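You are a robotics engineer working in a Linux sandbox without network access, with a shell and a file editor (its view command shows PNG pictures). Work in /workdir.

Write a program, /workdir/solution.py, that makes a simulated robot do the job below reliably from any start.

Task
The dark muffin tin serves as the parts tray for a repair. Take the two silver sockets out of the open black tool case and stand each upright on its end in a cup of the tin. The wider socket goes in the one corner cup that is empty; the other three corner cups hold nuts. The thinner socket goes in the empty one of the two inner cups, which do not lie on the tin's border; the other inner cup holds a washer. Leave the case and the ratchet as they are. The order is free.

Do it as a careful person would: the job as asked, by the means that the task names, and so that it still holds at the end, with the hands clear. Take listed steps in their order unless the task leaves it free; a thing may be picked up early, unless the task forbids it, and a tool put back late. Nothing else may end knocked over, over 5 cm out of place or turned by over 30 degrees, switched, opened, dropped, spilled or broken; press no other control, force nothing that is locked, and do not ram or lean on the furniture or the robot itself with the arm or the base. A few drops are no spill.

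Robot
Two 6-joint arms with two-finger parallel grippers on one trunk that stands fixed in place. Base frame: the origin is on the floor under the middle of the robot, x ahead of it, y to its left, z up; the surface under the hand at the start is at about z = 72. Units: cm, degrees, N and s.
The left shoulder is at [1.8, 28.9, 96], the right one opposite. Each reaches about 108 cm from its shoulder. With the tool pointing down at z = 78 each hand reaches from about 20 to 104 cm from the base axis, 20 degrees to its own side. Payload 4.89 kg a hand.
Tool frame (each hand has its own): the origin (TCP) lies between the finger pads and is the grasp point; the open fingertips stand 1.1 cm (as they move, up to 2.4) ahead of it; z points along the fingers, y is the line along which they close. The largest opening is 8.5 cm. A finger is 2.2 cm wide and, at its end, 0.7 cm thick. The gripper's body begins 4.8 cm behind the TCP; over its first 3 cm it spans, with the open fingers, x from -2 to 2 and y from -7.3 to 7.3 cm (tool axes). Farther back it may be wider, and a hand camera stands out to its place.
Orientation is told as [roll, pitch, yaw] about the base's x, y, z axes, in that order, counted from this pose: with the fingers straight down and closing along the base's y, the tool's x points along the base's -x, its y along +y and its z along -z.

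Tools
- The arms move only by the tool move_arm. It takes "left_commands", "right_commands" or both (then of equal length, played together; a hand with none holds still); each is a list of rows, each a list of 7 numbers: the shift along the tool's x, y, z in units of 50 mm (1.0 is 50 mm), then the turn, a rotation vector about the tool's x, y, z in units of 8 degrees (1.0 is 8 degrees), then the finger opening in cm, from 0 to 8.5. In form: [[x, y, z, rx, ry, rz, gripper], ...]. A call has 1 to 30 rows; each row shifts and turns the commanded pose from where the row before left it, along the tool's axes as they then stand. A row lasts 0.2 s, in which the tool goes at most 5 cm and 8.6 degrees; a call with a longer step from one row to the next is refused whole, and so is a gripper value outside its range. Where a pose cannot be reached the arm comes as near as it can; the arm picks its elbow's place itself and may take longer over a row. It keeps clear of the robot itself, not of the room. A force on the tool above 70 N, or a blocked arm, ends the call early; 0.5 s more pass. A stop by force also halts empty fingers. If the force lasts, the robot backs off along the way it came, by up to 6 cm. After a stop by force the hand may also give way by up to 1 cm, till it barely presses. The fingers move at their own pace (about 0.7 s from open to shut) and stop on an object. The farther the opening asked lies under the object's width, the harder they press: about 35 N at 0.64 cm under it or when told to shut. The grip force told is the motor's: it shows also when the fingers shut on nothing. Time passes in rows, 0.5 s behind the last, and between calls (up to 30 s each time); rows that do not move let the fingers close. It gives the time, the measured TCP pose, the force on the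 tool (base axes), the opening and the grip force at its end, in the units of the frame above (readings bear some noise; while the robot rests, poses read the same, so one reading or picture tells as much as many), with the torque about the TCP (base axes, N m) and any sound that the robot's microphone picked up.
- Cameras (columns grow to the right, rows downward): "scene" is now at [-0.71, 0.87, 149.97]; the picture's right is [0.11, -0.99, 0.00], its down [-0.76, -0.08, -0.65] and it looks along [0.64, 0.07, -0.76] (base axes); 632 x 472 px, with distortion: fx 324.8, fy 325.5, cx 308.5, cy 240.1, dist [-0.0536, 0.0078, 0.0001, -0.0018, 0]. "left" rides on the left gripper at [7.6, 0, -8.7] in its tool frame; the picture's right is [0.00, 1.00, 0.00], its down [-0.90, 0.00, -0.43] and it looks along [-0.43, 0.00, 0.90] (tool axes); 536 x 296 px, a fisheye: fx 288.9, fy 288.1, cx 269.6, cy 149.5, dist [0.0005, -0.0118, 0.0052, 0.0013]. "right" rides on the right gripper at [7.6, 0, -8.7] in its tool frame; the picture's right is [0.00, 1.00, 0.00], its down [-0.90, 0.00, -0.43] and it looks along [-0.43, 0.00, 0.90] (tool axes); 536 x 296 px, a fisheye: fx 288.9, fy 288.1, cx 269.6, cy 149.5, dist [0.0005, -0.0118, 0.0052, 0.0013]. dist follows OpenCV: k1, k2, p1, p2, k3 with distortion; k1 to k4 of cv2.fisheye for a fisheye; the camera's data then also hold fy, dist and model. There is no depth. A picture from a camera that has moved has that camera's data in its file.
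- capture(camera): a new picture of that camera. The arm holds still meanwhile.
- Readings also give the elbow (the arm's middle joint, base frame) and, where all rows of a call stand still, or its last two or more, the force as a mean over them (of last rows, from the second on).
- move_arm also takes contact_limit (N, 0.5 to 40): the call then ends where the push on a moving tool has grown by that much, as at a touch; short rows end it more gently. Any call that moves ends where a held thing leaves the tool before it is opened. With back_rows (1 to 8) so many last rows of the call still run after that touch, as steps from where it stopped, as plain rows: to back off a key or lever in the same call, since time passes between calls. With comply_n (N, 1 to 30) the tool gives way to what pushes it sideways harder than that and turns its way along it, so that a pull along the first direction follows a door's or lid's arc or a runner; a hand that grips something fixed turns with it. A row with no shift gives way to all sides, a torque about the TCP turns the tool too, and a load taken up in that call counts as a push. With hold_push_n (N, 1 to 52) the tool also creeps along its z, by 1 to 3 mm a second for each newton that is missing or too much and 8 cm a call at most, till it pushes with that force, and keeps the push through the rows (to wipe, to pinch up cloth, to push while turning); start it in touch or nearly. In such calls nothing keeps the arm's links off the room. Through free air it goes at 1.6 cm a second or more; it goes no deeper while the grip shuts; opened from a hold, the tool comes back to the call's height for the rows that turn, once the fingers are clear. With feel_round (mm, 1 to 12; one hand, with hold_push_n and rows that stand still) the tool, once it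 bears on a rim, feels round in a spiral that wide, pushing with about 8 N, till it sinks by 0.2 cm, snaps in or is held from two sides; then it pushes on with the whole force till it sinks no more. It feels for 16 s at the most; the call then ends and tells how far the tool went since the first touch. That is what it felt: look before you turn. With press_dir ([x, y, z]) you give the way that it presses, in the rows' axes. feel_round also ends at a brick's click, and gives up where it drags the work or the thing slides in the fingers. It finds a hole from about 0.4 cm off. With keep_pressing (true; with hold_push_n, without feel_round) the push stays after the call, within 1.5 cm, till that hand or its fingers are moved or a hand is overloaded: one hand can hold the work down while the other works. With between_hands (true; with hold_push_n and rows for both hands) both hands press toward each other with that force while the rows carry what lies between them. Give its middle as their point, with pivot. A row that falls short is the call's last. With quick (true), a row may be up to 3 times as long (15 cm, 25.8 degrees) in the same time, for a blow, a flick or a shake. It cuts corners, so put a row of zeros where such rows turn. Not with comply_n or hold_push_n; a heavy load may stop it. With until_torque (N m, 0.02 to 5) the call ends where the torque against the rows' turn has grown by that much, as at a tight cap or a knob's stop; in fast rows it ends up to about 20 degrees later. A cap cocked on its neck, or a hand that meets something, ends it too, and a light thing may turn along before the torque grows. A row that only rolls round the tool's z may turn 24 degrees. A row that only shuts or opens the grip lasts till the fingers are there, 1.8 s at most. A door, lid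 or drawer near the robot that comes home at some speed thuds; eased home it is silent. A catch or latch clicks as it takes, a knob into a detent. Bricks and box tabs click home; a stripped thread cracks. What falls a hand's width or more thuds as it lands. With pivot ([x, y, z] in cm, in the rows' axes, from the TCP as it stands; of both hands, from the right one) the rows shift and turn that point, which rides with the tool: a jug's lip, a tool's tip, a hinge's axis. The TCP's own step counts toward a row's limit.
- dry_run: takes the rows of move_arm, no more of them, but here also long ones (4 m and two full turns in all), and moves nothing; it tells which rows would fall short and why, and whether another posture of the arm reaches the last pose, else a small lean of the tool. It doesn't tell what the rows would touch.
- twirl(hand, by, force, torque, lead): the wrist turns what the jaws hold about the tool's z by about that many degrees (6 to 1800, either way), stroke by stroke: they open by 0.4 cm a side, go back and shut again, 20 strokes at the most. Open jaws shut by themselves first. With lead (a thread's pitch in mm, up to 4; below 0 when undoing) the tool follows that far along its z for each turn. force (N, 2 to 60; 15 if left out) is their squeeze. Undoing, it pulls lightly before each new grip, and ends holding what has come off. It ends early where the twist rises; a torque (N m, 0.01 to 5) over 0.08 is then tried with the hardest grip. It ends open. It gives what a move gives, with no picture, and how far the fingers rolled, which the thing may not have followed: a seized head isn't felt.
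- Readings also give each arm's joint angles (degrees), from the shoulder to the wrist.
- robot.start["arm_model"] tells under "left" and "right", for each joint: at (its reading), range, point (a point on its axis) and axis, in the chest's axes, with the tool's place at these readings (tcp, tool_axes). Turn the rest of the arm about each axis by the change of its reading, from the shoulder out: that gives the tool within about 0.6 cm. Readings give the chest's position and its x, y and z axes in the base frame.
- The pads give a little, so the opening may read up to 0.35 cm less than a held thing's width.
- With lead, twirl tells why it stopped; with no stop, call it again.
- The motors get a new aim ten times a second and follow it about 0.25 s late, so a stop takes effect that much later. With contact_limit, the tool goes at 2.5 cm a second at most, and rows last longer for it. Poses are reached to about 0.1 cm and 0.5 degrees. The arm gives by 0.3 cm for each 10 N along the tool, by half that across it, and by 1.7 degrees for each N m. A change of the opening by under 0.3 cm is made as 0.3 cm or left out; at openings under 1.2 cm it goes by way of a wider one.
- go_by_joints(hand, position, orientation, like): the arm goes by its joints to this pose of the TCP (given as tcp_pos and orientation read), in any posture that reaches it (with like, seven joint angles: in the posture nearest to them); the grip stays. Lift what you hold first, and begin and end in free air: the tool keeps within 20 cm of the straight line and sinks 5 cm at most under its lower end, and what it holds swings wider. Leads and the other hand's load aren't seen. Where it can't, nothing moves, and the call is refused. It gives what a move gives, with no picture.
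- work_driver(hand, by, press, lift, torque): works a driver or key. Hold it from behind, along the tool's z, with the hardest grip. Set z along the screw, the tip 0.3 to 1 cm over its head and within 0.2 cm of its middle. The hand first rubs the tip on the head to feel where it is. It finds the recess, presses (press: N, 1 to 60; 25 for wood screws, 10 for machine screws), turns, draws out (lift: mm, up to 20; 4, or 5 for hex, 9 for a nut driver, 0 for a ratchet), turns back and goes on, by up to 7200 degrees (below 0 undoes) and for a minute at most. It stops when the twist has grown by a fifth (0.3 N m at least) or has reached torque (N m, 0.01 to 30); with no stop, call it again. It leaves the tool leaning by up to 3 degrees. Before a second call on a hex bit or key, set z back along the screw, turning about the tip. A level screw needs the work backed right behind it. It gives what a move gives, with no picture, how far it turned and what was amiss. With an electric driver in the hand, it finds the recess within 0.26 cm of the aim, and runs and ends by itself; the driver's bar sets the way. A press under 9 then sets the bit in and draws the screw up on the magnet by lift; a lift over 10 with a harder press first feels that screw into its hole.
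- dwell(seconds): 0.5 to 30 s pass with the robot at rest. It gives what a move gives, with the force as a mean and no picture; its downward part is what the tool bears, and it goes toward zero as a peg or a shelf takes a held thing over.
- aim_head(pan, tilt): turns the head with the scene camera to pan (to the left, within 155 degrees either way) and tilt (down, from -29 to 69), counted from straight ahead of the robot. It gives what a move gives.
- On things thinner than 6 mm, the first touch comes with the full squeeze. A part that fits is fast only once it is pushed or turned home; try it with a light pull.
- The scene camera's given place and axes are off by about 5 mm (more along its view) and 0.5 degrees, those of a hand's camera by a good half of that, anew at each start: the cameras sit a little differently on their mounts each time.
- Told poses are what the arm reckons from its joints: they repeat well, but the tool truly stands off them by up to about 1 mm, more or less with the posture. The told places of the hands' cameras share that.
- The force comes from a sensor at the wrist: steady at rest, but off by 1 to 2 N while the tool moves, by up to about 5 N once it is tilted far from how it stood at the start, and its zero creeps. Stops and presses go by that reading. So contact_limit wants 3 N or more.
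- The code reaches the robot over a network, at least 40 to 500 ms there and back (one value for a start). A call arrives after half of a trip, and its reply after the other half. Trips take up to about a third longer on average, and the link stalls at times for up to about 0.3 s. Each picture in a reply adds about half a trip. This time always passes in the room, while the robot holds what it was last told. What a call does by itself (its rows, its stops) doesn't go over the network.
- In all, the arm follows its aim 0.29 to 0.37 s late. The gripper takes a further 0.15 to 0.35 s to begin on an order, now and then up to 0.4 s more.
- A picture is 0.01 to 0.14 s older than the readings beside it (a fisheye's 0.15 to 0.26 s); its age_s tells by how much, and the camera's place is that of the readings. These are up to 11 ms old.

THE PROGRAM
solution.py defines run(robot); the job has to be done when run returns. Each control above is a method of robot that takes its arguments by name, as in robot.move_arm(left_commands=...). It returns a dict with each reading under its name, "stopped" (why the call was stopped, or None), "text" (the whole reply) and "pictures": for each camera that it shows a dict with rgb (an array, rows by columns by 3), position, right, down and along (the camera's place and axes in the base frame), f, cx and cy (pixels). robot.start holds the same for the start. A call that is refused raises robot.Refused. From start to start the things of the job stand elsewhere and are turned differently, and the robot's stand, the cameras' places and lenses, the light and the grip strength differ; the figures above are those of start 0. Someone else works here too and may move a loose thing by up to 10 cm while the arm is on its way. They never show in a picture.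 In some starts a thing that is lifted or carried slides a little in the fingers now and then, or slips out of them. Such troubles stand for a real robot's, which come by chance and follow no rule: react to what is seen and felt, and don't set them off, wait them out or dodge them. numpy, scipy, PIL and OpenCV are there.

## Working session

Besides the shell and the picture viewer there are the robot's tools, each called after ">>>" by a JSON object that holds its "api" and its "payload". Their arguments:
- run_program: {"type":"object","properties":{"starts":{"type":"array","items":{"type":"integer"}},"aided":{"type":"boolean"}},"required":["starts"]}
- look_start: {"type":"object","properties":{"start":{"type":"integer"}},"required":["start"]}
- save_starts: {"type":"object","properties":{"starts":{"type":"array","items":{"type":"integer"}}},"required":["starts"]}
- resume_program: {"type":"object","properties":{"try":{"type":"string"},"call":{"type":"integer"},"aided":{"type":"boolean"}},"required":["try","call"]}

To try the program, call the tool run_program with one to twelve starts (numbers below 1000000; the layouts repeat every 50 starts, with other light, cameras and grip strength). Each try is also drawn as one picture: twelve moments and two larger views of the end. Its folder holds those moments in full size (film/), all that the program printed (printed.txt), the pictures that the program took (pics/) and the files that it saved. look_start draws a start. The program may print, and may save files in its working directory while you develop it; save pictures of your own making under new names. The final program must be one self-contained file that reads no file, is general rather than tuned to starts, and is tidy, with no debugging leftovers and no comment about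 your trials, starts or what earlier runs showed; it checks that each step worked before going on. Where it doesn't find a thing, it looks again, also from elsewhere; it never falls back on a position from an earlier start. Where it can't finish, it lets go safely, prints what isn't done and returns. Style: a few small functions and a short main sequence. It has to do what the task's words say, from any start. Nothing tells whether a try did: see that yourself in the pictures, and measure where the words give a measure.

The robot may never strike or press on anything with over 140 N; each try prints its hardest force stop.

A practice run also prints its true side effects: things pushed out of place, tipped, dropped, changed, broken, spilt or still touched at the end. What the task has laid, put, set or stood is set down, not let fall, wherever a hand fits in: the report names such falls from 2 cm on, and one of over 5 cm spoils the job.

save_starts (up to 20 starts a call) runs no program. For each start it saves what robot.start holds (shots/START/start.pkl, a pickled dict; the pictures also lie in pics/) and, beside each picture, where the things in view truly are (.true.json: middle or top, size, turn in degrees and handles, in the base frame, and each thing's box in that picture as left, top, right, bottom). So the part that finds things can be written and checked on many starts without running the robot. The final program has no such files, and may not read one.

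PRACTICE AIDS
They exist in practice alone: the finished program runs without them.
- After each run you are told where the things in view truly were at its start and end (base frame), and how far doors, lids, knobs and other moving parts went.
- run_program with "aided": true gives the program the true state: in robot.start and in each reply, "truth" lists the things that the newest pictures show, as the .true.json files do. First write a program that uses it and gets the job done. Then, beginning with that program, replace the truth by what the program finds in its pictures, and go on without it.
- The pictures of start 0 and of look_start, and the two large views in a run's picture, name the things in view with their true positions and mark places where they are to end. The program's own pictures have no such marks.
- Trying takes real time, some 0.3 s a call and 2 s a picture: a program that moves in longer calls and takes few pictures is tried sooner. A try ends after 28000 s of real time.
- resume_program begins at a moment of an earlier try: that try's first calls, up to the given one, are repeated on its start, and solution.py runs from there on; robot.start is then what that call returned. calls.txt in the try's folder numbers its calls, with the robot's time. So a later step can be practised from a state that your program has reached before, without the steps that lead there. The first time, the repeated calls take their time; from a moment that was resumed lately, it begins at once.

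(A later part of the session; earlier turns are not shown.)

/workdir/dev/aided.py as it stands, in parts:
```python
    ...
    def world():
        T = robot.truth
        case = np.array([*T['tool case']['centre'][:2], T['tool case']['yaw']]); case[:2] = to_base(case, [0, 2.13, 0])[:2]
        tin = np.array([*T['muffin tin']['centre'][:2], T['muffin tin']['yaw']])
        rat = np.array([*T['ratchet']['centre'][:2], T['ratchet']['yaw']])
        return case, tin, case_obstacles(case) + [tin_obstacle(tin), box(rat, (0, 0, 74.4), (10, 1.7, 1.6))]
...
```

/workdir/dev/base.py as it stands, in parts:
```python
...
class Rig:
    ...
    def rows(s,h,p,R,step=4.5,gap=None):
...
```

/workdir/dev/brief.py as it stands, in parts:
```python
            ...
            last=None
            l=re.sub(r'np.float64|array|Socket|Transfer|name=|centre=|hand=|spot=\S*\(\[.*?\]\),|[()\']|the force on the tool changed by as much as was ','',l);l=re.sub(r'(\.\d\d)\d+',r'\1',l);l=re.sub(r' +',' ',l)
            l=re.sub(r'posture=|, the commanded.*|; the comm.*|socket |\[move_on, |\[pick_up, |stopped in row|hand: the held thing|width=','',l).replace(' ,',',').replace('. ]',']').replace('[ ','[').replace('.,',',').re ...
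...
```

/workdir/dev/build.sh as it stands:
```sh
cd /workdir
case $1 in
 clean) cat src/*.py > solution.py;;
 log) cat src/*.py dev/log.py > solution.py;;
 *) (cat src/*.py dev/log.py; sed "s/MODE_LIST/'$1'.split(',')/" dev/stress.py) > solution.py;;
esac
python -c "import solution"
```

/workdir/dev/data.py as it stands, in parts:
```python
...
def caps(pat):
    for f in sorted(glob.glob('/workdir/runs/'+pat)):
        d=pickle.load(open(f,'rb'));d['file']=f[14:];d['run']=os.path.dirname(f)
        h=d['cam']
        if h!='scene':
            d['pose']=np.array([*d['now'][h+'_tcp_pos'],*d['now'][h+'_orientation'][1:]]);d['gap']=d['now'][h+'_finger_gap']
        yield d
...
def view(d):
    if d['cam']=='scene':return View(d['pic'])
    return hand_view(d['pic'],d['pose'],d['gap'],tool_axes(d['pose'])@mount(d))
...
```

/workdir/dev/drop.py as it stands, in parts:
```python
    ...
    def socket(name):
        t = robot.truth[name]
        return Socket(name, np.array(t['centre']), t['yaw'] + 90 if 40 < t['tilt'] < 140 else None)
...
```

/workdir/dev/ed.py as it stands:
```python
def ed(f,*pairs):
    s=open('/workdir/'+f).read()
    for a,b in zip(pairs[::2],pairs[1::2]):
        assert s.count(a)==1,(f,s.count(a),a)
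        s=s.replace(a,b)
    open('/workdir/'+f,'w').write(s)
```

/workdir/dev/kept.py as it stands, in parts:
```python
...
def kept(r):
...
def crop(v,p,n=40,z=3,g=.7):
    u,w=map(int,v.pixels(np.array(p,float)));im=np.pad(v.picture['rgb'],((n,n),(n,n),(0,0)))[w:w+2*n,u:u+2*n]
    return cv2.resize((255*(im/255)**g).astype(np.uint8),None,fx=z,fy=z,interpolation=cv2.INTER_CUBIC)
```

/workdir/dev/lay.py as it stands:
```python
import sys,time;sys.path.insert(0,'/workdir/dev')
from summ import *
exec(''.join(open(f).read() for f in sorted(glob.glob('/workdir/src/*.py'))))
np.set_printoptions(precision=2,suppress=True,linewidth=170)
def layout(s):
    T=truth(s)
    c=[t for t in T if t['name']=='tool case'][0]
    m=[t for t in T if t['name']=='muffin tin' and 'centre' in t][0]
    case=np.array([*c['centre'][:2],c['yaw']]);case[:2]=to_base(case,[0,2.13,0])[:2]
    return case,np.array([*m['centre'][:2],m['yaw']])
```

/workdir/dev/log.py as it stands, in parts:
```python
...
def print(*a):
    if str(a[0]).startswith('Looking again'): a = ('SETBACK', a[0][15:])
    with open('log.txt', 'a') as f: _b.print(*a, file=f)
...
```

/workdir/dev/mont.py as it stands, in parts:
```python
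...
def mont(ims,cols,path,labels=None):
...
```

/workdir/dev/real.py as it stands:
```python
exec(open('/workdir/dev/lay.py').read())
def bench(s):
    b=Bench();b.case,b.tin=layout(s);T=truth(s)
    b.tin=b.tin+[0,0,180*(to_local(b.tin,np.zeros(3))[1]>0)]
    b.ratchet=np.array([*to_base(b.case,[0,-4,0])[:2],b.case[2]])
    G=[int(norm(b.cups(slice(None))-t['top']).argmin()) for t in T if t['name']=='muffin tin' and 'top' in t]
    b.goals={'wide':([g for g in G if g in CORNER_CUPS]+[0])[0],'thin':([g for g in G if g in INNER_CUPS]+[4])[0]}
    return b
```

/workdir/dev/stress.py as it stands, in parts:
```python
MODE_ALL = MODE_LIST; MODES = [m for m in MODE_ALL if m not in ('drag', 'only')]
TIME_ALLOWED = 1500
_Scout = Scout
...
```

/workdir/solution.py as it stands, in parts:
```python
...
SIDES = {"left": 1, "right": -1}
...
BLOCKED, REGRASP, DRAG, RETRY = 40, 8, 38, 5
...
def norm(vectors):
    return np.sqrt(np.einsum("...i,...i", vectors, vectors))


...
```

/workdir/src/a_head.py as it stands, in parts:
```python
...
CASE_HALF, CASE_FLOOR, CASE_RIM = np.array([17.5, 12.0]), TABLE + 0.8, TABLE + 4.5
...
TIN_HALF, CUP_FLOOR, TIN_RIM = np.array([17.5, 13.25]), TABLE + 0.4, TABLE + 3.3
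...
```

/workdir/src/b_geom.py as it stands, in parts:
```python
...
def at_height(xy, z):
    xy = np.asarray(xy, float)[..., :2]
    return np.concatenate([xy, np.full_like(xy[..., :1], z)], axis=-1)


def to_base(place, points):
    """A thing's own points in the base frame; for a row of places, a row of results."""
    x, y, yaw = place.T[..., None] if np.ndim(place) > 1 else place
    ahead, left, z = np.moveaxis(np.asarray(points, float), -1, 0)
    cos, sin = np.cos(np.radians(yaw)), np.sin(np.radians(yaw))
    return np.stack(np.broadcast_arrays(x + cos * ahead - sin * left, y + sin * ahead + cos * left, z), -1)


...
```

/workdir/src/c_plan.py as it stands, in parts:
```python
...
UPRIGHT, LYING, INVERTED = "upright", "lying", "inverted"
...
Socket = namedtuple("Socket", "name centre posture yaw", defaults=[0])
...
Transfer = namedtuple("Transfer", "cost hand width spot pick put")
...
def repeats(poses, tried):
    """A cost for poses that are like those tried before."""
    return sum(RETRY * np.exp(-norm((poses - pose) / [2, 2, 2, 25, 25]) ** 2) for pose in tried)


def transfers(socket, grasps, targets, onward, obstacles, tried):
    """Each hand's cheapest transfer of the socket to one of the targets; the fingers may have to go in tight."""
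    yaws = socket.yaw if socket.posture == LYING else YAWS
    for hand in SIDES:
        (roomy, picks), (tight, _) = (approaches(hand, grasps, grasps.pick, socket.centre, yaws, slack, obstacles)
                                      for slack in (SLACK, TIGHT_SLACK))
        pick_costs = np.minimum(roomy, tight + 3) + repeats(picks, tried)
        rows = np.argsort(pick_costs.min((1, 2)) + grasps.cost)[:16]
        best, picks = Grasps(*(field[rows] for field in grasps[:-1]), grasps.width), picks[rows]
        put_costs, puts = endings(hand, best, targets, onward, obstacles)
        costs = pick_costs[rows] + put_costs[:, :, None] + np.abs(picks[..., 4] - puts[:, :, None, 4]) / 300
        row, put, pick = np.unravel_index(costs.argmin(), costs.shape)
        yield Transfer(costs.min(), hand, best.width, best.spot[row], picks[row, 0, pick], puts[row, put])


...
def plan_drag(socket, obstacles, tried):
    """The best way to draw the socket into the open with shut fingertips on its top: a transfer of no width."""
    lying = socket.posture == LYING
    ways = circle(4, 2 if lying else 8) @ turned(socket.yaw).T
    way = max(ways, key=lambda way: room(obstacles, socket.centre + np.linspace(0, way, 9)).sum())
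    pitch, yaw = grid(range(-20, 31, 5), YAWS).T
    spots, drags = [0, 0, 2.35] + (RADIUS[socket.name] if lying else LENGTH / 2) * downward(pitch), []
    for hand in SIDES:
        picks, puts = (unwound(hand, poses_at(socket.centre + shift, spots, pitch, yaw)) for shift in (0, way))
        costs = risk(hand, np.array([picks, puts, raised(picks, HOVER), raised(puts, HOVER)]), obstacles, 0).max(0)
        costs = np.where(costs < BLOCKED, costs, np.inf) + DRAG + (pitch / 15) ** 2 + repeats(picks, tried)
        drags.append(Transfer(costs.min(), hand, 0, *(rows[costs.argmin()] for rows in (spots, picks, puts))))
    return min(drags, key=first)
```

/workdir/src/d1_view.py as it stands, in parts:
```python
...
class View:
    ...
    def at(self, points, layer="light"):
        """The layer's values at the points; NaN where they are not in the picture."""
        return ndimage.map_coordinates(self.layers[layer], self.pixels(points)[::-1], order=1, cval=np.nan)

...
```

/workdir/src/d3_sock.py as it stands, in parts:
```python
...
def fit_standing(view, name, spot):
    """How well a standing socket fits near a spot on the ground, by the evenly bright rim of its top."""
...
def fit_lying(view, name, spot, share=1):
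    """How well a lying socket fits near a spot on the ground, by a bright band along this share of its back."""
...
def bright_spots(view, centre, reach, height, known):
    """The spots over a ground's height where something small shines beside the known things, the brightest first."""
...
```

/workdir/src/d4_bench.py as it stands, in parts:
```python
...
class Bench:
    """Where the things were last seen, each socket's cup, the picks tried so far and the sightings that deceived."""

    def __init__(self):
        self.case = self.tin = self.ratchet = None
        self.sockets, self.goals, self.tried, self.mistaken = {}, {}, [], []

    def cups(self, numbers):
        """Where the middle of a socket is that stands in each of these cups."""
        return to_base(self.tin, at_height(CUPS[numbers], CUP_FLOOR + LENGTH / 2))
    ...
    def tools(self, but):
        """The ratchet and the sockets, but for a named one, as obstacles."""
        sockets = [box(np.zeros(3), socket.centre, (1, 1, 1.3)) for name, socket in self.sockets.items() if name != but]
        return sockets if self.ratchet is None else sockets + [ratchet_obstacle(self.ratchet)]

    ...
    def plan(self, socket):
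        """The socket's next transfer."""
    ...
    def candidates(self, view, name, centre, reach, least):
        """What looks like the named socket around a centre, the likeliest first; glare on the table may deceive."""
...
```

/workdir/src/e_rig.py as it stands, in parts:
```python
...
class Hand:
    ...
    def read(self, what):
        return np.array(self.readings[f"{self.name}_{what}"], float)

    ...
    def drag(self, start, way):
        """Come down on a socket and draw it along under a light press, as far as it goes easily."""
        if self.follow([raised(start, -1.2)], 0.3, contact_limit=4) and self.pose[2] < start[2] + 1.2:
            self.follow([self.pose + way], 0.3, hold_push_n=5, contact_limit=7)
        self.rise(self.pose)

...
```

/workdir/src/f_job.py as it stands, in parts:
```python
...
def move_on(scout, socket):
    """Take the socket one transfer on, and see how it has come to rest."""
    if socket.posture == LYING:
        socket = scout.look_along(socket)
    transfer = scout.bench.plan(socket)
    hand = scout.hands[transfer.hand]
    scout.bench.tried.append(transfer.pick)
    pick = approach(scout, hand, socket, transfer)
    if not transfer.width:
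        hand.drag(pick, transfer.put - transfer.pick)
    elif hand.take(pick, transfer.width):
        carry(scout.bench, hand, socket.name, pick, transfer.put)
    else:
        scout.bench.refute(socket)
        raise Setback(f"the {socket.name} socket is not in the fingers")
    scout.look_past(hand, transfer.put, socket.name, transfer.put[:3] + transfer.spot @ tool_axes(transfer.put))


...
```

```bash
cd /workdir && f=runs/025_start110/log.txt; n=$(grep -n "cap 29 " $f | cut -d: -f1); sed -n "$((n-5)),$((n+14))p" $f | sed -E 's/  */ /g; s/np.float64|array//g' | cut -c1-330; grep ^CASE $f; python - <<'E'
exec(open('/workdir/dev/real.py').read())
print(bench(10).case)
E
```

```text
 cap 28 left moveon-lookalong
BORE True 0.0s
PLAN Socket(name='wide', centre=([79.44, 3.48, 75.65]), posture='lying', yaw=(24.0)) loc [ -0.57 -13.53] Transfer(cost=(25.12956649077508), hand='right', width=2.6, spot=([-0.8 , 0. , 1.87]), pick=([ 79.49, 3.37, 77.68, 20. , 114. ]), put=([65.09, 16.73, 76.08, 20. , 0. ])) 6.5s
 329.4 ['go', 'park', 'travel'] l 22 [47.81, 54.9, 113.95] [0.0, -20.0, -54.8] F [0.5, 0.4, 0.5] gap 8.52 0.1 
 335.0 ['look_past', 'go', 'travel'] r 24 [73.92, 7.38, 84.56] [0.1, 17.5, 122.5] F [0.4, -0.3, 0.3] gap 8.47 0.1 
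 cap 29 right moveon-approach-lookpast
CAND [Socket(name='wide', centre=([79.41, 3.4 , 75.65]), posture='lying', yaw=(17.0))] 0.3s
 337.5 ['approach', 'go', 'travel'] r 5 [79.47, 3.18, 84.17] [0.4, 19.8, 107.2] F [0.0, -0.5, -0.4] gap 3.96 0.0 
 341.4 ['move_on', 'take'] r 15 [79.46, 3.38, 77.62] [-0.1, 20.0, 107.0] F [0.2, 0.0, -0.3] gap 3.96 0.0 
 343.8 ['move_on', 'take', 'grip'] r 1 [79.49, 3.4, 77.67] [-0.2, 20.0, 107.3] F [-0.4, -0.3, 0.0] gap 2.68 39.1 
 346.4 ['move_on', 'take', 'rise'] r 9 [79.4, 3.27, 84.2] [0.1, 20.4, 106.9] F [0.5, -0.2, -0.9] gap 2.64 37.3 
 TRUTH wide [79.3, 3.6, 82.0] -71.0 tilt 90
 354.0 ['move_on', 'carry', 'travel'] r 30 [65.2, 16.85, 82.61] [0.1, 20.1, -0.1] F [-0.9, -1.2, -0.7] gap 2.64 37.7 
 TRUTH wide [65.6, 16.9, 80.4] -178.0 tilt 90
AIM [0. 0.]
 357.7 ['move_on', 'carry', 'set_down'] r 14 [65.07, 16.64, 77.07] [0.1, 20.1, -0.1] F [-0.5, -0.9, -0.3] gap 2.64 37.9 
 TRUTH wide [65.4, 16.7, 74.9] -178.0 tilt 90
 360.2 ['move_on', 'carry', 'set_down'] r 12 [65.07, 16.74, 76.17] [0.1, 20.1, -0.1] F [-0.5, -0.8, 0.4] gap 2.64 36.9 ["stopped in row 9 (right hand): the force on the tool changed by as much as was asked; the commanded pose now lies on the row's line, as far along as t"]
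 TRUTH wide [65.4, 16.8, 74.0] -178.0 tilt 90
 362.2 ['set_down', 'release', 'grip'] r 1 [65.06, 16.74, 76.17] [0.1, 19.6, -0.1] F [-0.7, -0.6, -0.1] gap 3.0 0.0 
CASE (array([75.04, 16.15, 21.14]), np.float32(0.38053724)) 0.4s
CASE (array([75.24, 16.01, 21.29]), np.float32(0.34595153)) 0.4s
CASE (array([75.04, 16.29, 21.37]), np.float32(0.31699657)) 0.4s
CASE (array([75.08, 15.94, 21.41]), np.float32(0.32751548)) 0.3s
[75.1  16.17 22.  ]
```

```bash
cd /workdir && python - <<'E'
exec(open('dev/ed.py').read())
ed('src/c_plan.py','''    """A cost for poses that are like those tried before."""
    return sum(RETRY * np.exp(-norm((poses - pose) / [2, 2, 2, 25, 25]) ** 2) for pose in tried)
''','''    """A cost for poses that are like those in which transfers were tried before."""
    return sum(RETRY * np.exp(-norm((poses - transfer.pick) / [2, 2, 2, 25, 25]) ** 2) for transfer in tried)
''','''    for hand in SIDES:
        picks, puts = (unwound''','''    in_vain = sum(not transfer.width and norm((transfer.pick - socket.centre)[:2]) < 2 for transfer in tried)
    for hand in SIDES:
        picks, puts = (unwound''',"+ DRAG + (pitch / 15) ** 2 + repeats(picks, tried)\n        drags.append(Transfer(costs.min(), hand, 0, *(rows[costs.argmin()] for rows in (spots, picks, puts))))",
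"+ (pitch / 15) ** 2 + repeats(picks, tried)\n        best = (rows[costs.argmin()] for rows in (spots, picks, puts))\n        drags.append(Transfer(costs.min() + DRAG * (1 + in_vain / 3), hand, 0, *best))")
ed('src/f_job.py',"tried.append(transfer.pick)","tried.append(transfer)")
ed('src/d4_bench.py',"the picks tried so far","the transfers tried")
E
sh dev/build.sh pair,drag; sed -i 's/^TIME_ALLOWED = 1500/TIME_ALLOWED = 1100/' dev/stress.py solution.py
```

```text
(no output)
```

>>> {"api": "run_program", "payload": {"starts": [103,120,122,123], "aided": true}}

```text
start 103: the program crashed; ended at 512 s after 155 calls; force stops 0; side effects: none; picture: runs/026_start103/film.png
truly, at the start (base frame, cm): socket middle [89.2, -4.5, 74.1], turned -91.0 degrees; muffin tin top [71.7, -17.0, 72.4], turned -90.0 degrees; socket middle [89.6, 14.5, 74.1], turned -91.0 degrees; muffin tin top [80.0, -25.0, 72.4], turned -90.0 degrees; tool case middle [81.4, 8.8, 74.2], turned -91.0 degrees; ratchet middle [79.5, 8.8, 74.4], turned -91.0 degrees; nut middle [71.7, -41.0, 72.8], turned -90.0 degrees; washer middle [80.0, -33.0, 72.5], turned -90.0 degrees; muffin tin middle [80.0, -29.0, 73.6], turned -90.0 degrees; nut middle [88.3, -41.0, 72.8], turned -90.0 degrees
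truly, at the end (base frame, cm): socket middle [86.5, 0.5, 74.1], turned 33.0 degrees; muffin tin top [71.7, -17.0, 72.4], turned -90.0 degrees; socket middle [86.1, 3.8, 74.1], turned 139.0 degrees; muffin tin top [80.0, -25.0, 72.4], turned -90.0 degrees; tool case middle [81.4, 8.8, 74.2], turned -91.0 degrees; ratchet middle [79.5, 8.8, 74.4], turned -91.0 degrees; tool case lid middle [98.8, 8.3, 88.3], turned to 100.0 degrees (shut 0.0, open 100.0); nut middle [88.3, -17.0, 72.8], turned -90.0 degrees; muffin tin middle [80.0, -29.0, 73.6], turned -90.0 degrees; washer middle [80.0, -33.0, 72.5], turned -90.0 degrees; poker set box middle [110.0, -30.5, 81.6], turned -88.0 degrees; photo frames box middle [110.0, -30.5, 77.1], turned -92.0 degrees; shelf kit box middle [110.0, -30.5, 73.7], turned -89.0 degrees; nut middle [88.3, -41.0, 72.8], turned -90.0 degrees
truly, parts that move: tool case lid turns from 0 (shut) to 100 (open) degrees: 100 at the start, 100 to 100 on the way, 100 at the end; test page button slides from 0 (shut) to 2 (open) mm: -0 at the start, -0 to -0 on the way, -0 at the end; paper tray slides from 0 (shut) to 225 (open) mm: 0 at the start, 0 to 0 on the way, 0 at the end; scanner lid turns from 0 (shut) to 80 (open) degrees: -0 at the start, -0 to -0 on the way, -0 at the end; copy button slides from 0 (shut) to 2 (open) mm: -0 at the start, -0 to -0 on the way, -0 at the end
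Traceback (most recent call last):
  File "solution.py", line 1165, in run
    _run(Logged(robot))
    ~~~~^^^^^^^^^^^^^^^
  File "solution.py", line 1097, in run
    bring_home(scout, name)
    ~~~~~~~~~~^^^^^^^^^^^^^
  File "solution.py", line 1083, in bring_home
    move_on(scout, scout.bench.sockets[name])
    ~~~~~~~^^^^^^^^^^^^^^^^^^^^^^^^^^^^^^^^^^
  File "solution.py", line 1066, in move_on
    transfer = scout.bench.plan(socket)
  File "solution.py", line 1158, in _plan
    t = _time.process_time(); r = _pt(self, socket); print('PLAN', socket, 'loc', to_local(self.case, socket.centre)[:2], r, '%.1fs' % (_time.process_time() - t)); return r
                                  ~~~^^^^^^^^^^^^^^
  File "solution.py", line 752, in plan
    plan_drag(socket, obstacles, self.tried), key=first)
    ~~~~~~~~~^^^^^^^^^^^^^^^^^^^^^^^^^^^^^^^
  File "solution.py", line 1217, in plan_drag
    t = real(socket, *a); done.append(socket.name)
  File "solution.py", line 407, in plan_drag
    in_vain = sum(not transfer.width and norm((transfer.pick - socket.centre)[:2]) < 2 for transfer in tried)
  File "solution.py", line 407, in <genexpr>
    in_vain = sum(not transfer.width and norm((transfer.pick - socket.centre)[:2]) < 2 for transfer in tried)
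                                               ~~~~~~~~~~~~~~^~~~~~~~~~~~~~~
ValueError: operands could not be broadcast together with shapes (5,) (3,)

start 120: the program crashed; ended at 548 s after 200 calls; force stops 0; side effects: none; picture: runs/026_start120/film.png
truly, at the start (base frame, cm): socket middle [82.5, 4.3, 74.1], turned -102.0 degrees; muffin tin top [61.7, -12.0, 72.4], turned -90.0 degrees; socket middle [86.5, 22.9, 74.1], turned -102.0 degrees; muffin tin top [70.0, -20.0, 72.4], turned -90.0 degrees; tool case middle [77.3, 18.8, 74.2], turned -102.0 degrees; ratchet middle [75.5, 19.2, 74.4], turned -102.0 degrees; muffin tin middle [70.0, -24.0, 73.6], turned -90.0 degrees; washer middle [70.0, -28.0, 72.5], turned -90.0 degrees; nut middle [61.7, -36.0, 72.8], turned -90.0 degrees; nut middle [78.3, -36.0, 72.8], turned -90.0 degrees; nut middle [78.3, -12.0, 72.8], turned -90.0 degrees; poker set box middle [100.0, -25.5, 81.6], turned -88.0 degrees; photo frames box middle [100.0, -25.5, 77.1], turned -92.0 degrees; shelf kit box middle [100.0, -25.5, 73.7], turned -89.0 degrees; tool case lid middle [94.4, 15.1, 88.3], turned to 100.0 degrees (shut 0.0, open 100.0)
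truly, at the end (base frame, cm): socket middle [80.7, 13.2, 74.0], turned 119.0 degrees; muffin tin top [61.7, -12.0, 72.4], turned -90.0 degrees; socket middle [76.6, 12.6, 74.2], turned -74.0 degrees; muffin tin top [70.0, -20.0, 72.4], turned -90.0 degrees; tool case middle [77.3, 18.8, 74.2], turned -102.0 degrees; ratchet middle [75.5, 19.2, 74.4], turned -102.0 degrees; tool case lid middle [94.4, 15.1, 88.3], turned to 100.0 degrees (shut 0.0, open 100.0); nut middle [78.3, -12.0, 72.8], turned -90.0 degrees; muffin tin middle [70.0, -24.0, 73.6], turned -90.0 degrees; charging cable middle [83.7, 48.7, 72.3]; washer middle [70.0, -28.0, 72.5], turned -90.0 degrees
truly, parts that move: tool case lid turns from 0 (shut) to 100 (open) degrees: 100 at the start, 100 to 100 on the way, 100 at the end; test page button slides from 0 (shut) to 2 (open) mm: -0 at the start, -0 to -0 on the way, -0 at the end; paper tray slides from 0 (shut) to 225 (open) mm: 0 at the start, 0 to 0 on the way, 0 at the end; scanner lid turns from 0 (shut) to 80 (open) degrees: -0 at the start, -0 to -0 on the way, -0 at the end; copy button slides from 0 (shut) to 2 (open) mm: -0 at the start, -0 to -0 on the way, -0 at the end; printer power button slides from 0 (shut) to 2 (open) mm: -0 at the start, -0 to -0 on the way, -0 at the end
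Traceback (most recent call last):
  File "solution.py", line 1165, in run
    _run(Logged(robot))
    ~~~~^^^^^^^^^^^^^^^
  File "solution.py", line 1097, in run
    bring_home(scout, name)
    ~~~~~~~~~~^^^^^^^^^^^^^
  File "solution.py", line 1083, in bring_home
    move_on(scout, scout.bench.sockets[name])
    ~~~~~~~^^^^^^^^^^^^^^^^^^^^^^^^^^^^^^^^^^
  File "solution.py", line 1066, in move_on
    transfer = scout.bench.plan(socket)
  File "solution.py", line 1158, in _plan
    t = _time.process_time(); r = _pt(self, socket); print('PLAN', socket, 'loc', to_local(self.case, socket.centre)[:2], r, '%.1fs' % (_time.process_time() - t)); return r
                                  ~~~^^^^^^^^^^^^^^
  File "solution.py", line 752, in plan
    plan_drag(socket, obstacles, self.tried), key=first)
    ~~~~~~~~~^^^^^^^^^^^^^^^^^^^^^^^^^^^^^^^
  File "solution.py", line 1217, in plan_drag
    t = real(socket, *a); done.append(socket.name)
  File "solution.py", line 407, in plan_drag
    in_vain = sum(not transfer.width and norm((transfer.pick - socket.centre)[:2]) < 2 for transfer in tried)
  File "solution.py", line 407, in <genexpr>
    in_vain = sum(not transfer.width and norm((transfer.pick - socket.centre)[:2]) < 2 for transfer in tried)
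                                               ~~~~~~~~~~~~~~^~~~~~~~~~~~~~~
ValueError: operands could not be broadcast together with shapes (5,) (3,)

start 122: the program crashed; ended at 315 s after 94 calls; force stops 0; side effects: none; picture: runs/026_start122/film.png
truly, at the start (base frame, cm): socket middle [76.2, -0.1, 74.1], turned -105.0 degrees; muffin tin top [61.7, -17.0, 72.4], turned -90.0 degrees; socket middle [81.0, 18.3, 74.1], turned -105.0 degrees; muffin tin top [70.0, -25.0, 72.4], turned -90.0 degrees; tool case middle [71.6, 14.6, 74.2], turned -105.0 degrees; ratchet middle [69.8, 15.1, 74.4], turned -105.0 degrees; muffin tin middle [70.0, -29.0, 73.6], turned -90.0 degrees; washer middle [70.0, -33.0, 72.5], turned -90.0 degrees; nut middle [61.7, -41.0, 72.8], turned -90.0 degrees; nut middle [78.3, -17.0, 72.8], turned -90.0 degrees; nut middle [78.3, -41.0, 72.8], turned -90.0 degrees; tool case lid middle [88.5, 10.2, 88.3], turned to 100.0 degrees (shut 0.0, open 100.0); poker set box middle [100.0, -30.5, 81.6], turned -88.0 degrees; photo frames box middle [100.0, -30.5, 77.1], turned -92.0 degrees
truly, at the end (base frame, cm): socket middle [77.1, 11.8, 74.0], turned -53.0 degrees; muffin tin top [61.7, -17.0, 72.4], turned -90.0 degrees; socket middle [72.3, 13.6, 73.6], turned -98.0 degrees; muffin tin top [70.0, -25.0, 72.4], turned -90.0 degrees; tool case middle [71.6, 14.6, 74.2], turned -105.0 degrees; ratchet middle [69.8, 15.1, 74.4], turned -105.0 degrees; tool case lid middle [88.5, 10.2, 88.3], turned to 100.0 degrees (shut 0.0, open 100.0); nut middle [78.3, -17.0, 72.8], turned -90.0 degrees; muffin tin middle [70.0, -29.0, 73.6], turned -90.0 degrees; washer middle [70.0, -33.0, 72.5], turned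 -90.0 degrees; charging cable middle [83.7, 43.7, 72.3]
truly, parts that move: tool case lid turns from 0 (shut) to 100 (open) degrees: 100 at the start, 100 to 100 on the way, 100 at the end; test page button slides from 0 (shut) to 2 (open) mm: -0 at the start, -0 to -0 on the way, -0 at the end; paper tray slides from 0 (shut) to 225 (open) mm: 0 at the start, 0 to 0 on the way, 0 at the end; scanner lid turns from 0 (shut) to 80 (open) degrees: -0 at the start, -0 to -0 on the way, -0 at the end
Traceback (most recent call last):
  File "solution.py", line 1165, in run
    _run(Logged(robot))
    ~~~~^^^^^^^^^^^^^^^
  File "solution.py", line 1097, in run
    bring_home(scout, name)
    ~~~~~~~~~~^^^^^^^^^^^^^
  File "solution.py", line 1083, in bring_home
    move_on(scout, scout.bench.sockets[name])
    ~~~~~~~^^^^^^^^^^^^^^^^^^^^^^^^^^^^^^^^^^
  File "solution.py", line 1066, in move_on
    transfer = scout.bench.plan(socket)
  File "solution.py", line 1158, in _plan
    t = _time.process_time(); r = _pt(self, socket); print('PLAN', socket, 'loc', to_local(self.case, socket.centre)[:2], r, '%.1fs' % (_time.process_time() - t)); return r
                                  ~~~^^^^^^^^^^^^^^
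  File "solution.py", line 752, in plan
    plan_drag(socket, obstacles, self.tried), key=first)
    ~~~~~~~~~^^^^^^^^^^^^^^^^^^^^^^^^^^^^^^^
  File "solution.py", line 1217, in plan_drag
    t = real(socket, *a); done.append(socket.name)
  File "solution.py", line 407, in plan_drag
    in_vain = sum(not transfer.width and norm((transfer.pick - socket.centre)[:2]) < 2 for transfer in tried)
  File "solution.py", line 407, in <genexpr>
    in_vain = sum(not transfer.width and norm((transfer.pick - socket.centre)[:2]) < 2 for transfer in tried)
                                               ~~~~~~~~~~~~~~^~~~~~~~~~~~~~~
ValueError: operands could not be broadcast together with shapes (5,) (3,)

start 123: the program crashed; ended at 293 s after 93 calls; force stops 0; side effects: none; picture: runs/026_start123/film.png
truly, at the start (base frame, cm): socket middle [83.2, 27.8, 74.1], turned 53.0 degrees; muffin tin top [71.7, -17.0, 72.4], turned -90.0 degrees; socket middle [71.7, 12.7, 74.1], turned 53.0 degrees; muffin tin top [80.0, -25.0, 72.4], turned -90.0 degrees; tool case middle [81.7, 12.5, 74.2], turned 53.0 degrees; ratchet middle [83.2, 11.4, 74.4], turned 53.0 degrees; nut middle [71.7, -41.0, 72.8], turned -90.0 degrees; muffin tin middle [80.0, -29.0, 73.6], turned -90.0 degrees; washer middle [80.0, -33.0, 72.5], turned -90.0 degrees; nut middle [88.3, -17.0, 72.8], turned -90.0 degrees; nut middle [88.3, -41.0, 72.8], turned -90.0 degrees
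truly, at the end (base frame, cm): socket middle [81.4, 21.3, 74.0], turned 164.0 degrees; socket middle [75.3, 15.6, 73.6], turned -40.0 degrees; tool case middle [81.7, 12.5, 74.2], turned 53.0 degrees; ratchet middle [83.2, 11.4, 74.4], turned 53.0 degrees; tool case lid middle [67.9, 23.1, 88.3], turned to 100.0 degrees (shut 0.0, open 100.0); charging cable middle [93.7, 43.7, 72.3]; printer cable middle [77.7, 54.3, 72.3]
truly, parts that move: tool case lid turns from 0 (shut) to 100 (open) degrees: 100 at the start, 100 to 100 on the way, 100 at the end; test page button slides from 0 (shut) to 2 (open) mm: -0 at the start, -0 to -0 on the way, -0 at the end; paper tray slides from 0 (shut) to 225 (open) mm: 0 at the start, 0 to 0 on the way, 0 at the end; scanner lid turns from 0 (shut) to 80 (open) degrees: -0 at the start, -0 to -0 on the way, -0 at the end; copy button slides from 0 (shut) to 2 (open) mm: -0 at the start, -0 to -0 on the way, -0 at the end
Traceback (most recent call last):
  File "solution.py", line 1165, in run
    _run(Logged(robot))
    ~~~~^^^^^^^^^^^^^^^
  File "solution.py", line 1097, in run
    bring_home(scout, name)
    ~~~~~~~~~~^^^^^^^^^^^^^
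  File "solution.py", line 1083, in bring_home
    move_on(scout, scout.bench.sockets[name])
    ~~~~~~~^^^^^^^^^^^^^^^^^^^^^^^^^^^^^^^^^^
  File "solution.py", line 1066, in move_on
    transfer = scout.bench.plan(socket)
  File "solution.py", line 1158, in _plan
    t = _time.process_time(); r = _pt(self, socket); print('PLAN', socket, 'loc', to_local(self.case, socket.centre)[:2], r, '%.1fs' % (_time.process_time() - t)); return r
                                  ~~~^^^^^^^^^^^^^^
  File "solution.py", line 752, in plan
    plan_drag(socket, obstacles, self.tried), key=first)
    ~~~~~~~~~^^^^^^^^^^^^^^^^^^^^^^^^^^^^^^^
  File "solution.py", line 1217, in plan_drag
    t = real(socket, *a); done.append(socket.name)
  File "solution.py", line 407, in plan_drag
    in_vain = sum(not transfer.width and norm((transfer.pick - socket.centre)[:2]) < 2 for transfer in tried)
  File "solution.py", line 407, in <genexpr>
    in_vain = sum(not transfer.width and norm((transfer.pick - socket.centre)[:2]) < 2 for transfer in tried)
                                               ~~~~~~~~~~~~~~^~~~~~~~~~~~~~~
ValueError: operands could not be broadcast together with shapes (5,) (3,)
```

```bash
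cd /workdir && sed -i 's/norm((transfer.pick - socket.centre)\[:2\]) < 2/norm(transfer.pick[:2] - socket.centre[:2]) < 2/' src/c_plan.py && python - <<'E'
exec(open('/workdir/dev/real.py').read())
b=bench(2);s=Socket('thin',to_base(b.case,[3.1,-13.3,73.3]),UPRIGHT)
for k in range(3):
    t=b.plan(s);b.tried.append(t);print(t.cost,t.width)
E
python dev/brief.py runs/026_start1{03,20,22,23} | sed -E 's/pick=.*//' | cut -c1-130
```

```text
48.646627537159766 0
61.31667415655281 0
76.94499516586721 0
== runs/026_start103
PLAN wide [88.9 -4.5 74.1 ] upright yaw=0 loc [13.0 6.0] cost=5.3 right 2.5 
      TRUTH wide [89.1, 4.5, 74.1] -89.0 tilt 0
DROP failed not held
PLAN wide [88.9 4.5 74.1 ] upright yaw=0 loc [3.9 5.8] cost=5.1 left 2.5 
      TRUTH wide [86.4, 2.8, 74.1] 21.0 tilt 0
DROP wide pair [5.8 3.3 74.1 ] [-31.8 6.9 ] 0
PLAN thin [89.6 14.4 74.1 ] upright yaw=0 loc [-5.9 6.2] cost=2.8 left 1.7 
      TRUTH thin [86.1, 3.8, 74.1] 139.0 tilt 0
DROP thin pair [4.8 3. 74.1 ] [-32.8 6.6 ] 0
PLAN wide [86.3 1.8 74.1 ] upright yaw=0 loc [6.9 3.0] cost=-9.1 left 0 
504.5 drag] l 28 [85.9 1.9 77.7] [0.0 -5.0 4.9] F [-0.3 0.2 1.1] gap 0.0 30.1 [" 25 left hand: asked
506.7 drag] l 16 [86.0 0.7 77.7] [0.0 -5.0 4.9] F [-0.4 -0.3 0.5] gap 0.0 30.6 [" 7 left hand: asked
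== runs/026_start120
PLAN wide [82.4 4.3 74.1 ] upright yaw=0 loc [12.7 6.0] cost=5.3 left 2.5 
      TRUTH wide [80.0, 13.2, 74.0] 104.0 tilt 90
DROP wide pair [4.6 1.8 74] [-37.0 10.2] 90
PLAN thin [86.3 22.9 74.1 ] upright yaw=0 loc [-6.1 6.0] cost=1.8 left 1.7 
SLIP 131.8 [scatter take rise] l 9 [86.2 22.8 79.9] [0.0 -5.0 -15
      TRUTH thin [86.6, 23.4, 74.1] -95.0 tilt 0
DROP failed not held
PLAN thin [86.4 23.3 74.1 ] upright yaw=0 loc [-6.6 6.0] cost=1.8 left 1.7 
      TRUTH thin [86.5, 23.2, 80.5] -93.0 tilt 1
SLIP 175.8 [scatter travel] l 26 [81.0 15.4 82.9] [-0.2 1.2 50.1]
      TRUTH thin [76.6, 12.6, 74.2] -74.0 tilt 55
SLIP DROP failed the left hand did not arrive  11 left  left the 
F PLAN wide [79.7 13.0 74.0] lying yaw=208.0 loc [5.1 1.6] cost=-11.9 left 0 
538.3 drag] l 28 [80.0 12.9 77.4] [0.3 0.0 -10.0] F [-1.2 0.4 3.7] gap 0.0 27.9 [" 25 left hand: asked
539.7 drag] l 16 [80.6 13.2 77.4] [-0.2 -0.1 -10.1] F [0.2 -1.2 0.5] gap 0.0 26.7 [" 5 left hand: asked
      TRUTH wide [80.7, 13.2, 74.0] 119.0 tilt 90
T == runs/026_start122
PLAN wide [76.2 -0.0 74.1 ] upright yaw=0 loc [13.2 6.1] cost=5.3 right 2.5 
      TRUTH wide [74.0, 9.5, 74.0] -52.0 tilt 90
DROP wide pair [4.6 1.5 74] [-38.3 4.1] 90
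PLAN thin [81.1 18.3 74.1 ] upright yaw=0 loc [-5.7 6.1] cost=1.9 left 1.7 
DROP failed the thin is not as it was seen before
PLAN thin [81.0 18.2 74.1 ] upright yaw=0 loc [-5.6 6.0] cost=1.9 left 1.7 
      TRUTH thin [72.2, 13.6, 73.6] -98.0 tilt 90
DROP thin pair [1.1 -1.2 73.6 ] [-42.4 2.3] 90
T PLAN wide [73.8 9.7 74.0] lying yaw=218.0 loc [4.2 1.2] cost=-11.9 left 0 
293.7 drag] l 28 [73.9 9.8 77.5] [-0.1 -0.1 -12.9] F [0.1 0.2 1.2] gap 0.0 22.8 [" 25 left hand: asked
298.2 drag] l 16 [77.0 12.2 77.5] [-0.1 -0.2 -13.0] F [-0.5 0.1 0.9] gap 0.0 23.0 [" 16 left hand: asked
      TRUTH wide [77.1, 11.8, 74.0] -53.0 tilt 90
T == runs/026_start123
PLAN wide [83.1 27.8 74.1 ] upright yaw=0 loc [13. 6.0] cost=15.3 left 2.5 
      TRUTH wide [79.3, 20.2, 74.1] 54.0 tilt 0
DROP failed not held
PLAN wide [79.1 20.3 74.1 ] upright yaw=0 loc [4.6 4.5] cost=5.1 right 2.5 
      TRUTH wide [80.1, 17.5, 74.0] 164.0 tilt 90
DROP wide pair [2.9 2.0 74] [-46.4 0.4] 90
PLAN thin [71.6 12.7 74.1 ] upright yaw=0 loc [-5.9 5.7] cost=1.7 right 1.7 
      TRUTH thin [75.3, 15.6, 73.6] -40.0 tilt 90
DROP thin pair [-1.5 4.6 73.6 ] [-44.5 -4.3] 90
F PLAN wide [80.0 17.3 74.0] lying yaw=253.0 loc [2.8 1.8] cost=-10.0 right 0 
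280.9 drag] r 28 [79.9 16.7 77.7] [0.3 -20.1 60.2] F [1.0 -1.3 0.1] gap 0.0 25.6 [" 23 right hand: asked
      TRUTH wide [81.4, 21.3, 74.0] 164.0 tilt 90
T 
```

```bash
cd /workdir && sed -i 's/hold_push_n=5, contact_limit=7/hold_push_n=5, contact_limit=9/' src/e_rig.py; cat > dev/t40.py <<'E'
exec(open('/workdir/dev/kept.py').read())
ims=[];lab=[]
for d in caps('026_start120/cap*'):
    t=d['known'].get('thin')
    if d['cam']=='scene' or not t or not 40<t['tilt']<70:continue
    v=view(d);P=np.array(t['centre'])
    if np.isnan(v.at(P[None])[0]):continue
    b=Bench();b.case,b.tin,b.ratchet=world(d);b.goals={'wide':0,'thin':4}
    sp=[s for s in bright_spots(v,P,16,CUP_FLOOR,b.tools('thin')) if norm((s-P)[:2])<1.5]
    q=[fit_lying(v,'thin',at_height(P,CASE_FLOOR),sh)[0] for sh in(1,.75)]+[fit_standing(v,'thin',at_height(P,CASE_FLOOR))[0]]
    c=[s for s in b.candidates(v,'thin',P,16,.28) if norm(s.centre-P)<2]
    ims.append(crop(v,P));lab.append('%s sp%d c%d %.2f %.2f %.2f'%(d['file'][17:20],len(sp),len(c),*q))
mont(ims[:18],6,'dev/v.png',lab)
E
python dev/t40.py; grep -c "cap " runs/026_start120/log.txt; grep "^CAND" runs/026_start120/log.txt | grep thin | tail -5 | cut -c1-200
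```

```text
75
CAND [Socket(name='thin', centre=array([76.66, 12.97, 73.66]), posture='lying', yaw=np.float64(29.0))] 0.4s
CAND [Socket(name='thin', centre=array([67.34, 17.87, 73.66]), posture='lying', yaw=np.float64(79.0))] 0.5s
CAND [Socket(name='thin', centre=array([60.24, -7.15, 76.16]), posture='lying', yaw=np.float64(144.0))] 0.6s
CAND [Socket(name='thin', centre=array([76.69, 12.68, 73.66]), posture='lying', yaw=np.float64(33.0))] 0.3s
CAND [Socket(name='thin', centre=array([77.09, 12.42, 73.66]), posture='lying', yaw=np.float64(5.0)), Socket(name='thin', centre=array([86.53, -0.48, 73.66]), posture='lying', yaw=np.float64(5.0))] 0.
```

View /workdir/dev/v.png

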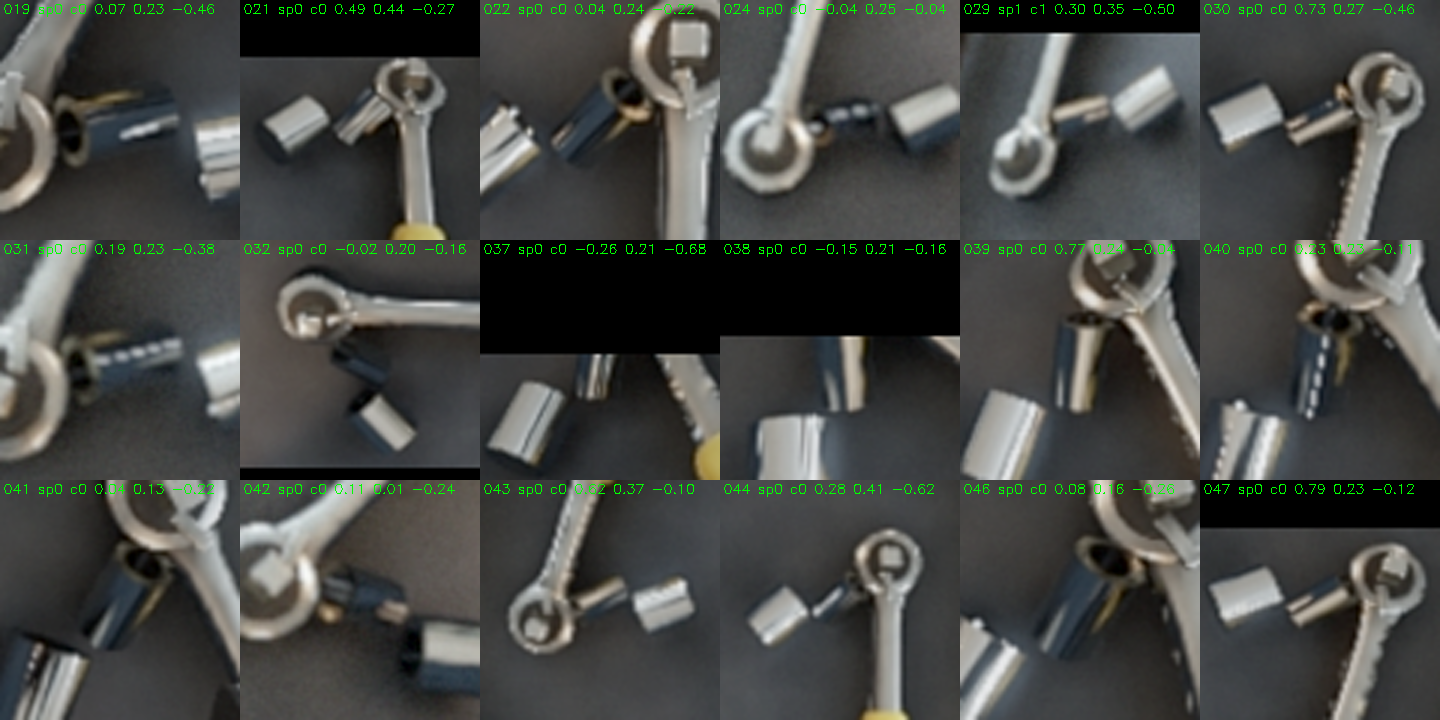

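```bash
cd /workdir && sh dev/build.sh clean && awk 'length>120' solution.py; (python dev/t18.py '02[01]*/cap*' '016*/cap*' | head -1); python dev/plantest.py s 0 2 6 10 17 25 28 36; cp solution.py dev/clean_027.py
```

```text
231 missed 8 time 0.32
(0w1) (0t1) 2 wide [13.1  6. ] -3 2s | r c17 p45>45 y-140>-65 g1.8,1.5,1.7 | r c5 p5>5 y-25>-25 g3.3,2.3,0.2
(2t1) 6 wide [13.1  6. ] 20 2s | l c16 p30>30 y-125>-125 g2.2,0.7,0.0
(6t1) 10 wide [13.1  6. ] -22 3s | r c15 p40>40 y-125>-90 g2.3,1.5,1.9 | r c5 p10>10 y-10>-10 g3.5,2.9,0.2
(10t1) (17w1) (17t1) 25 wide [13.1  6. ] -13 3s | r c15 p40>40 y-135>-95 g2.3,1.6,2.0 | r c5 p10>10 y-20>-20 g3.4,3.0,0.2
(25t1) 28 wide [13.1  6. ] 12 2s | l c58 p55>55 y-150>-175 g-0.7,1.5,0.9 | r c5 p20>20 y-100>-100 g3.0,4.2,0.2
(28t1) (36w1) (36t1) 
```

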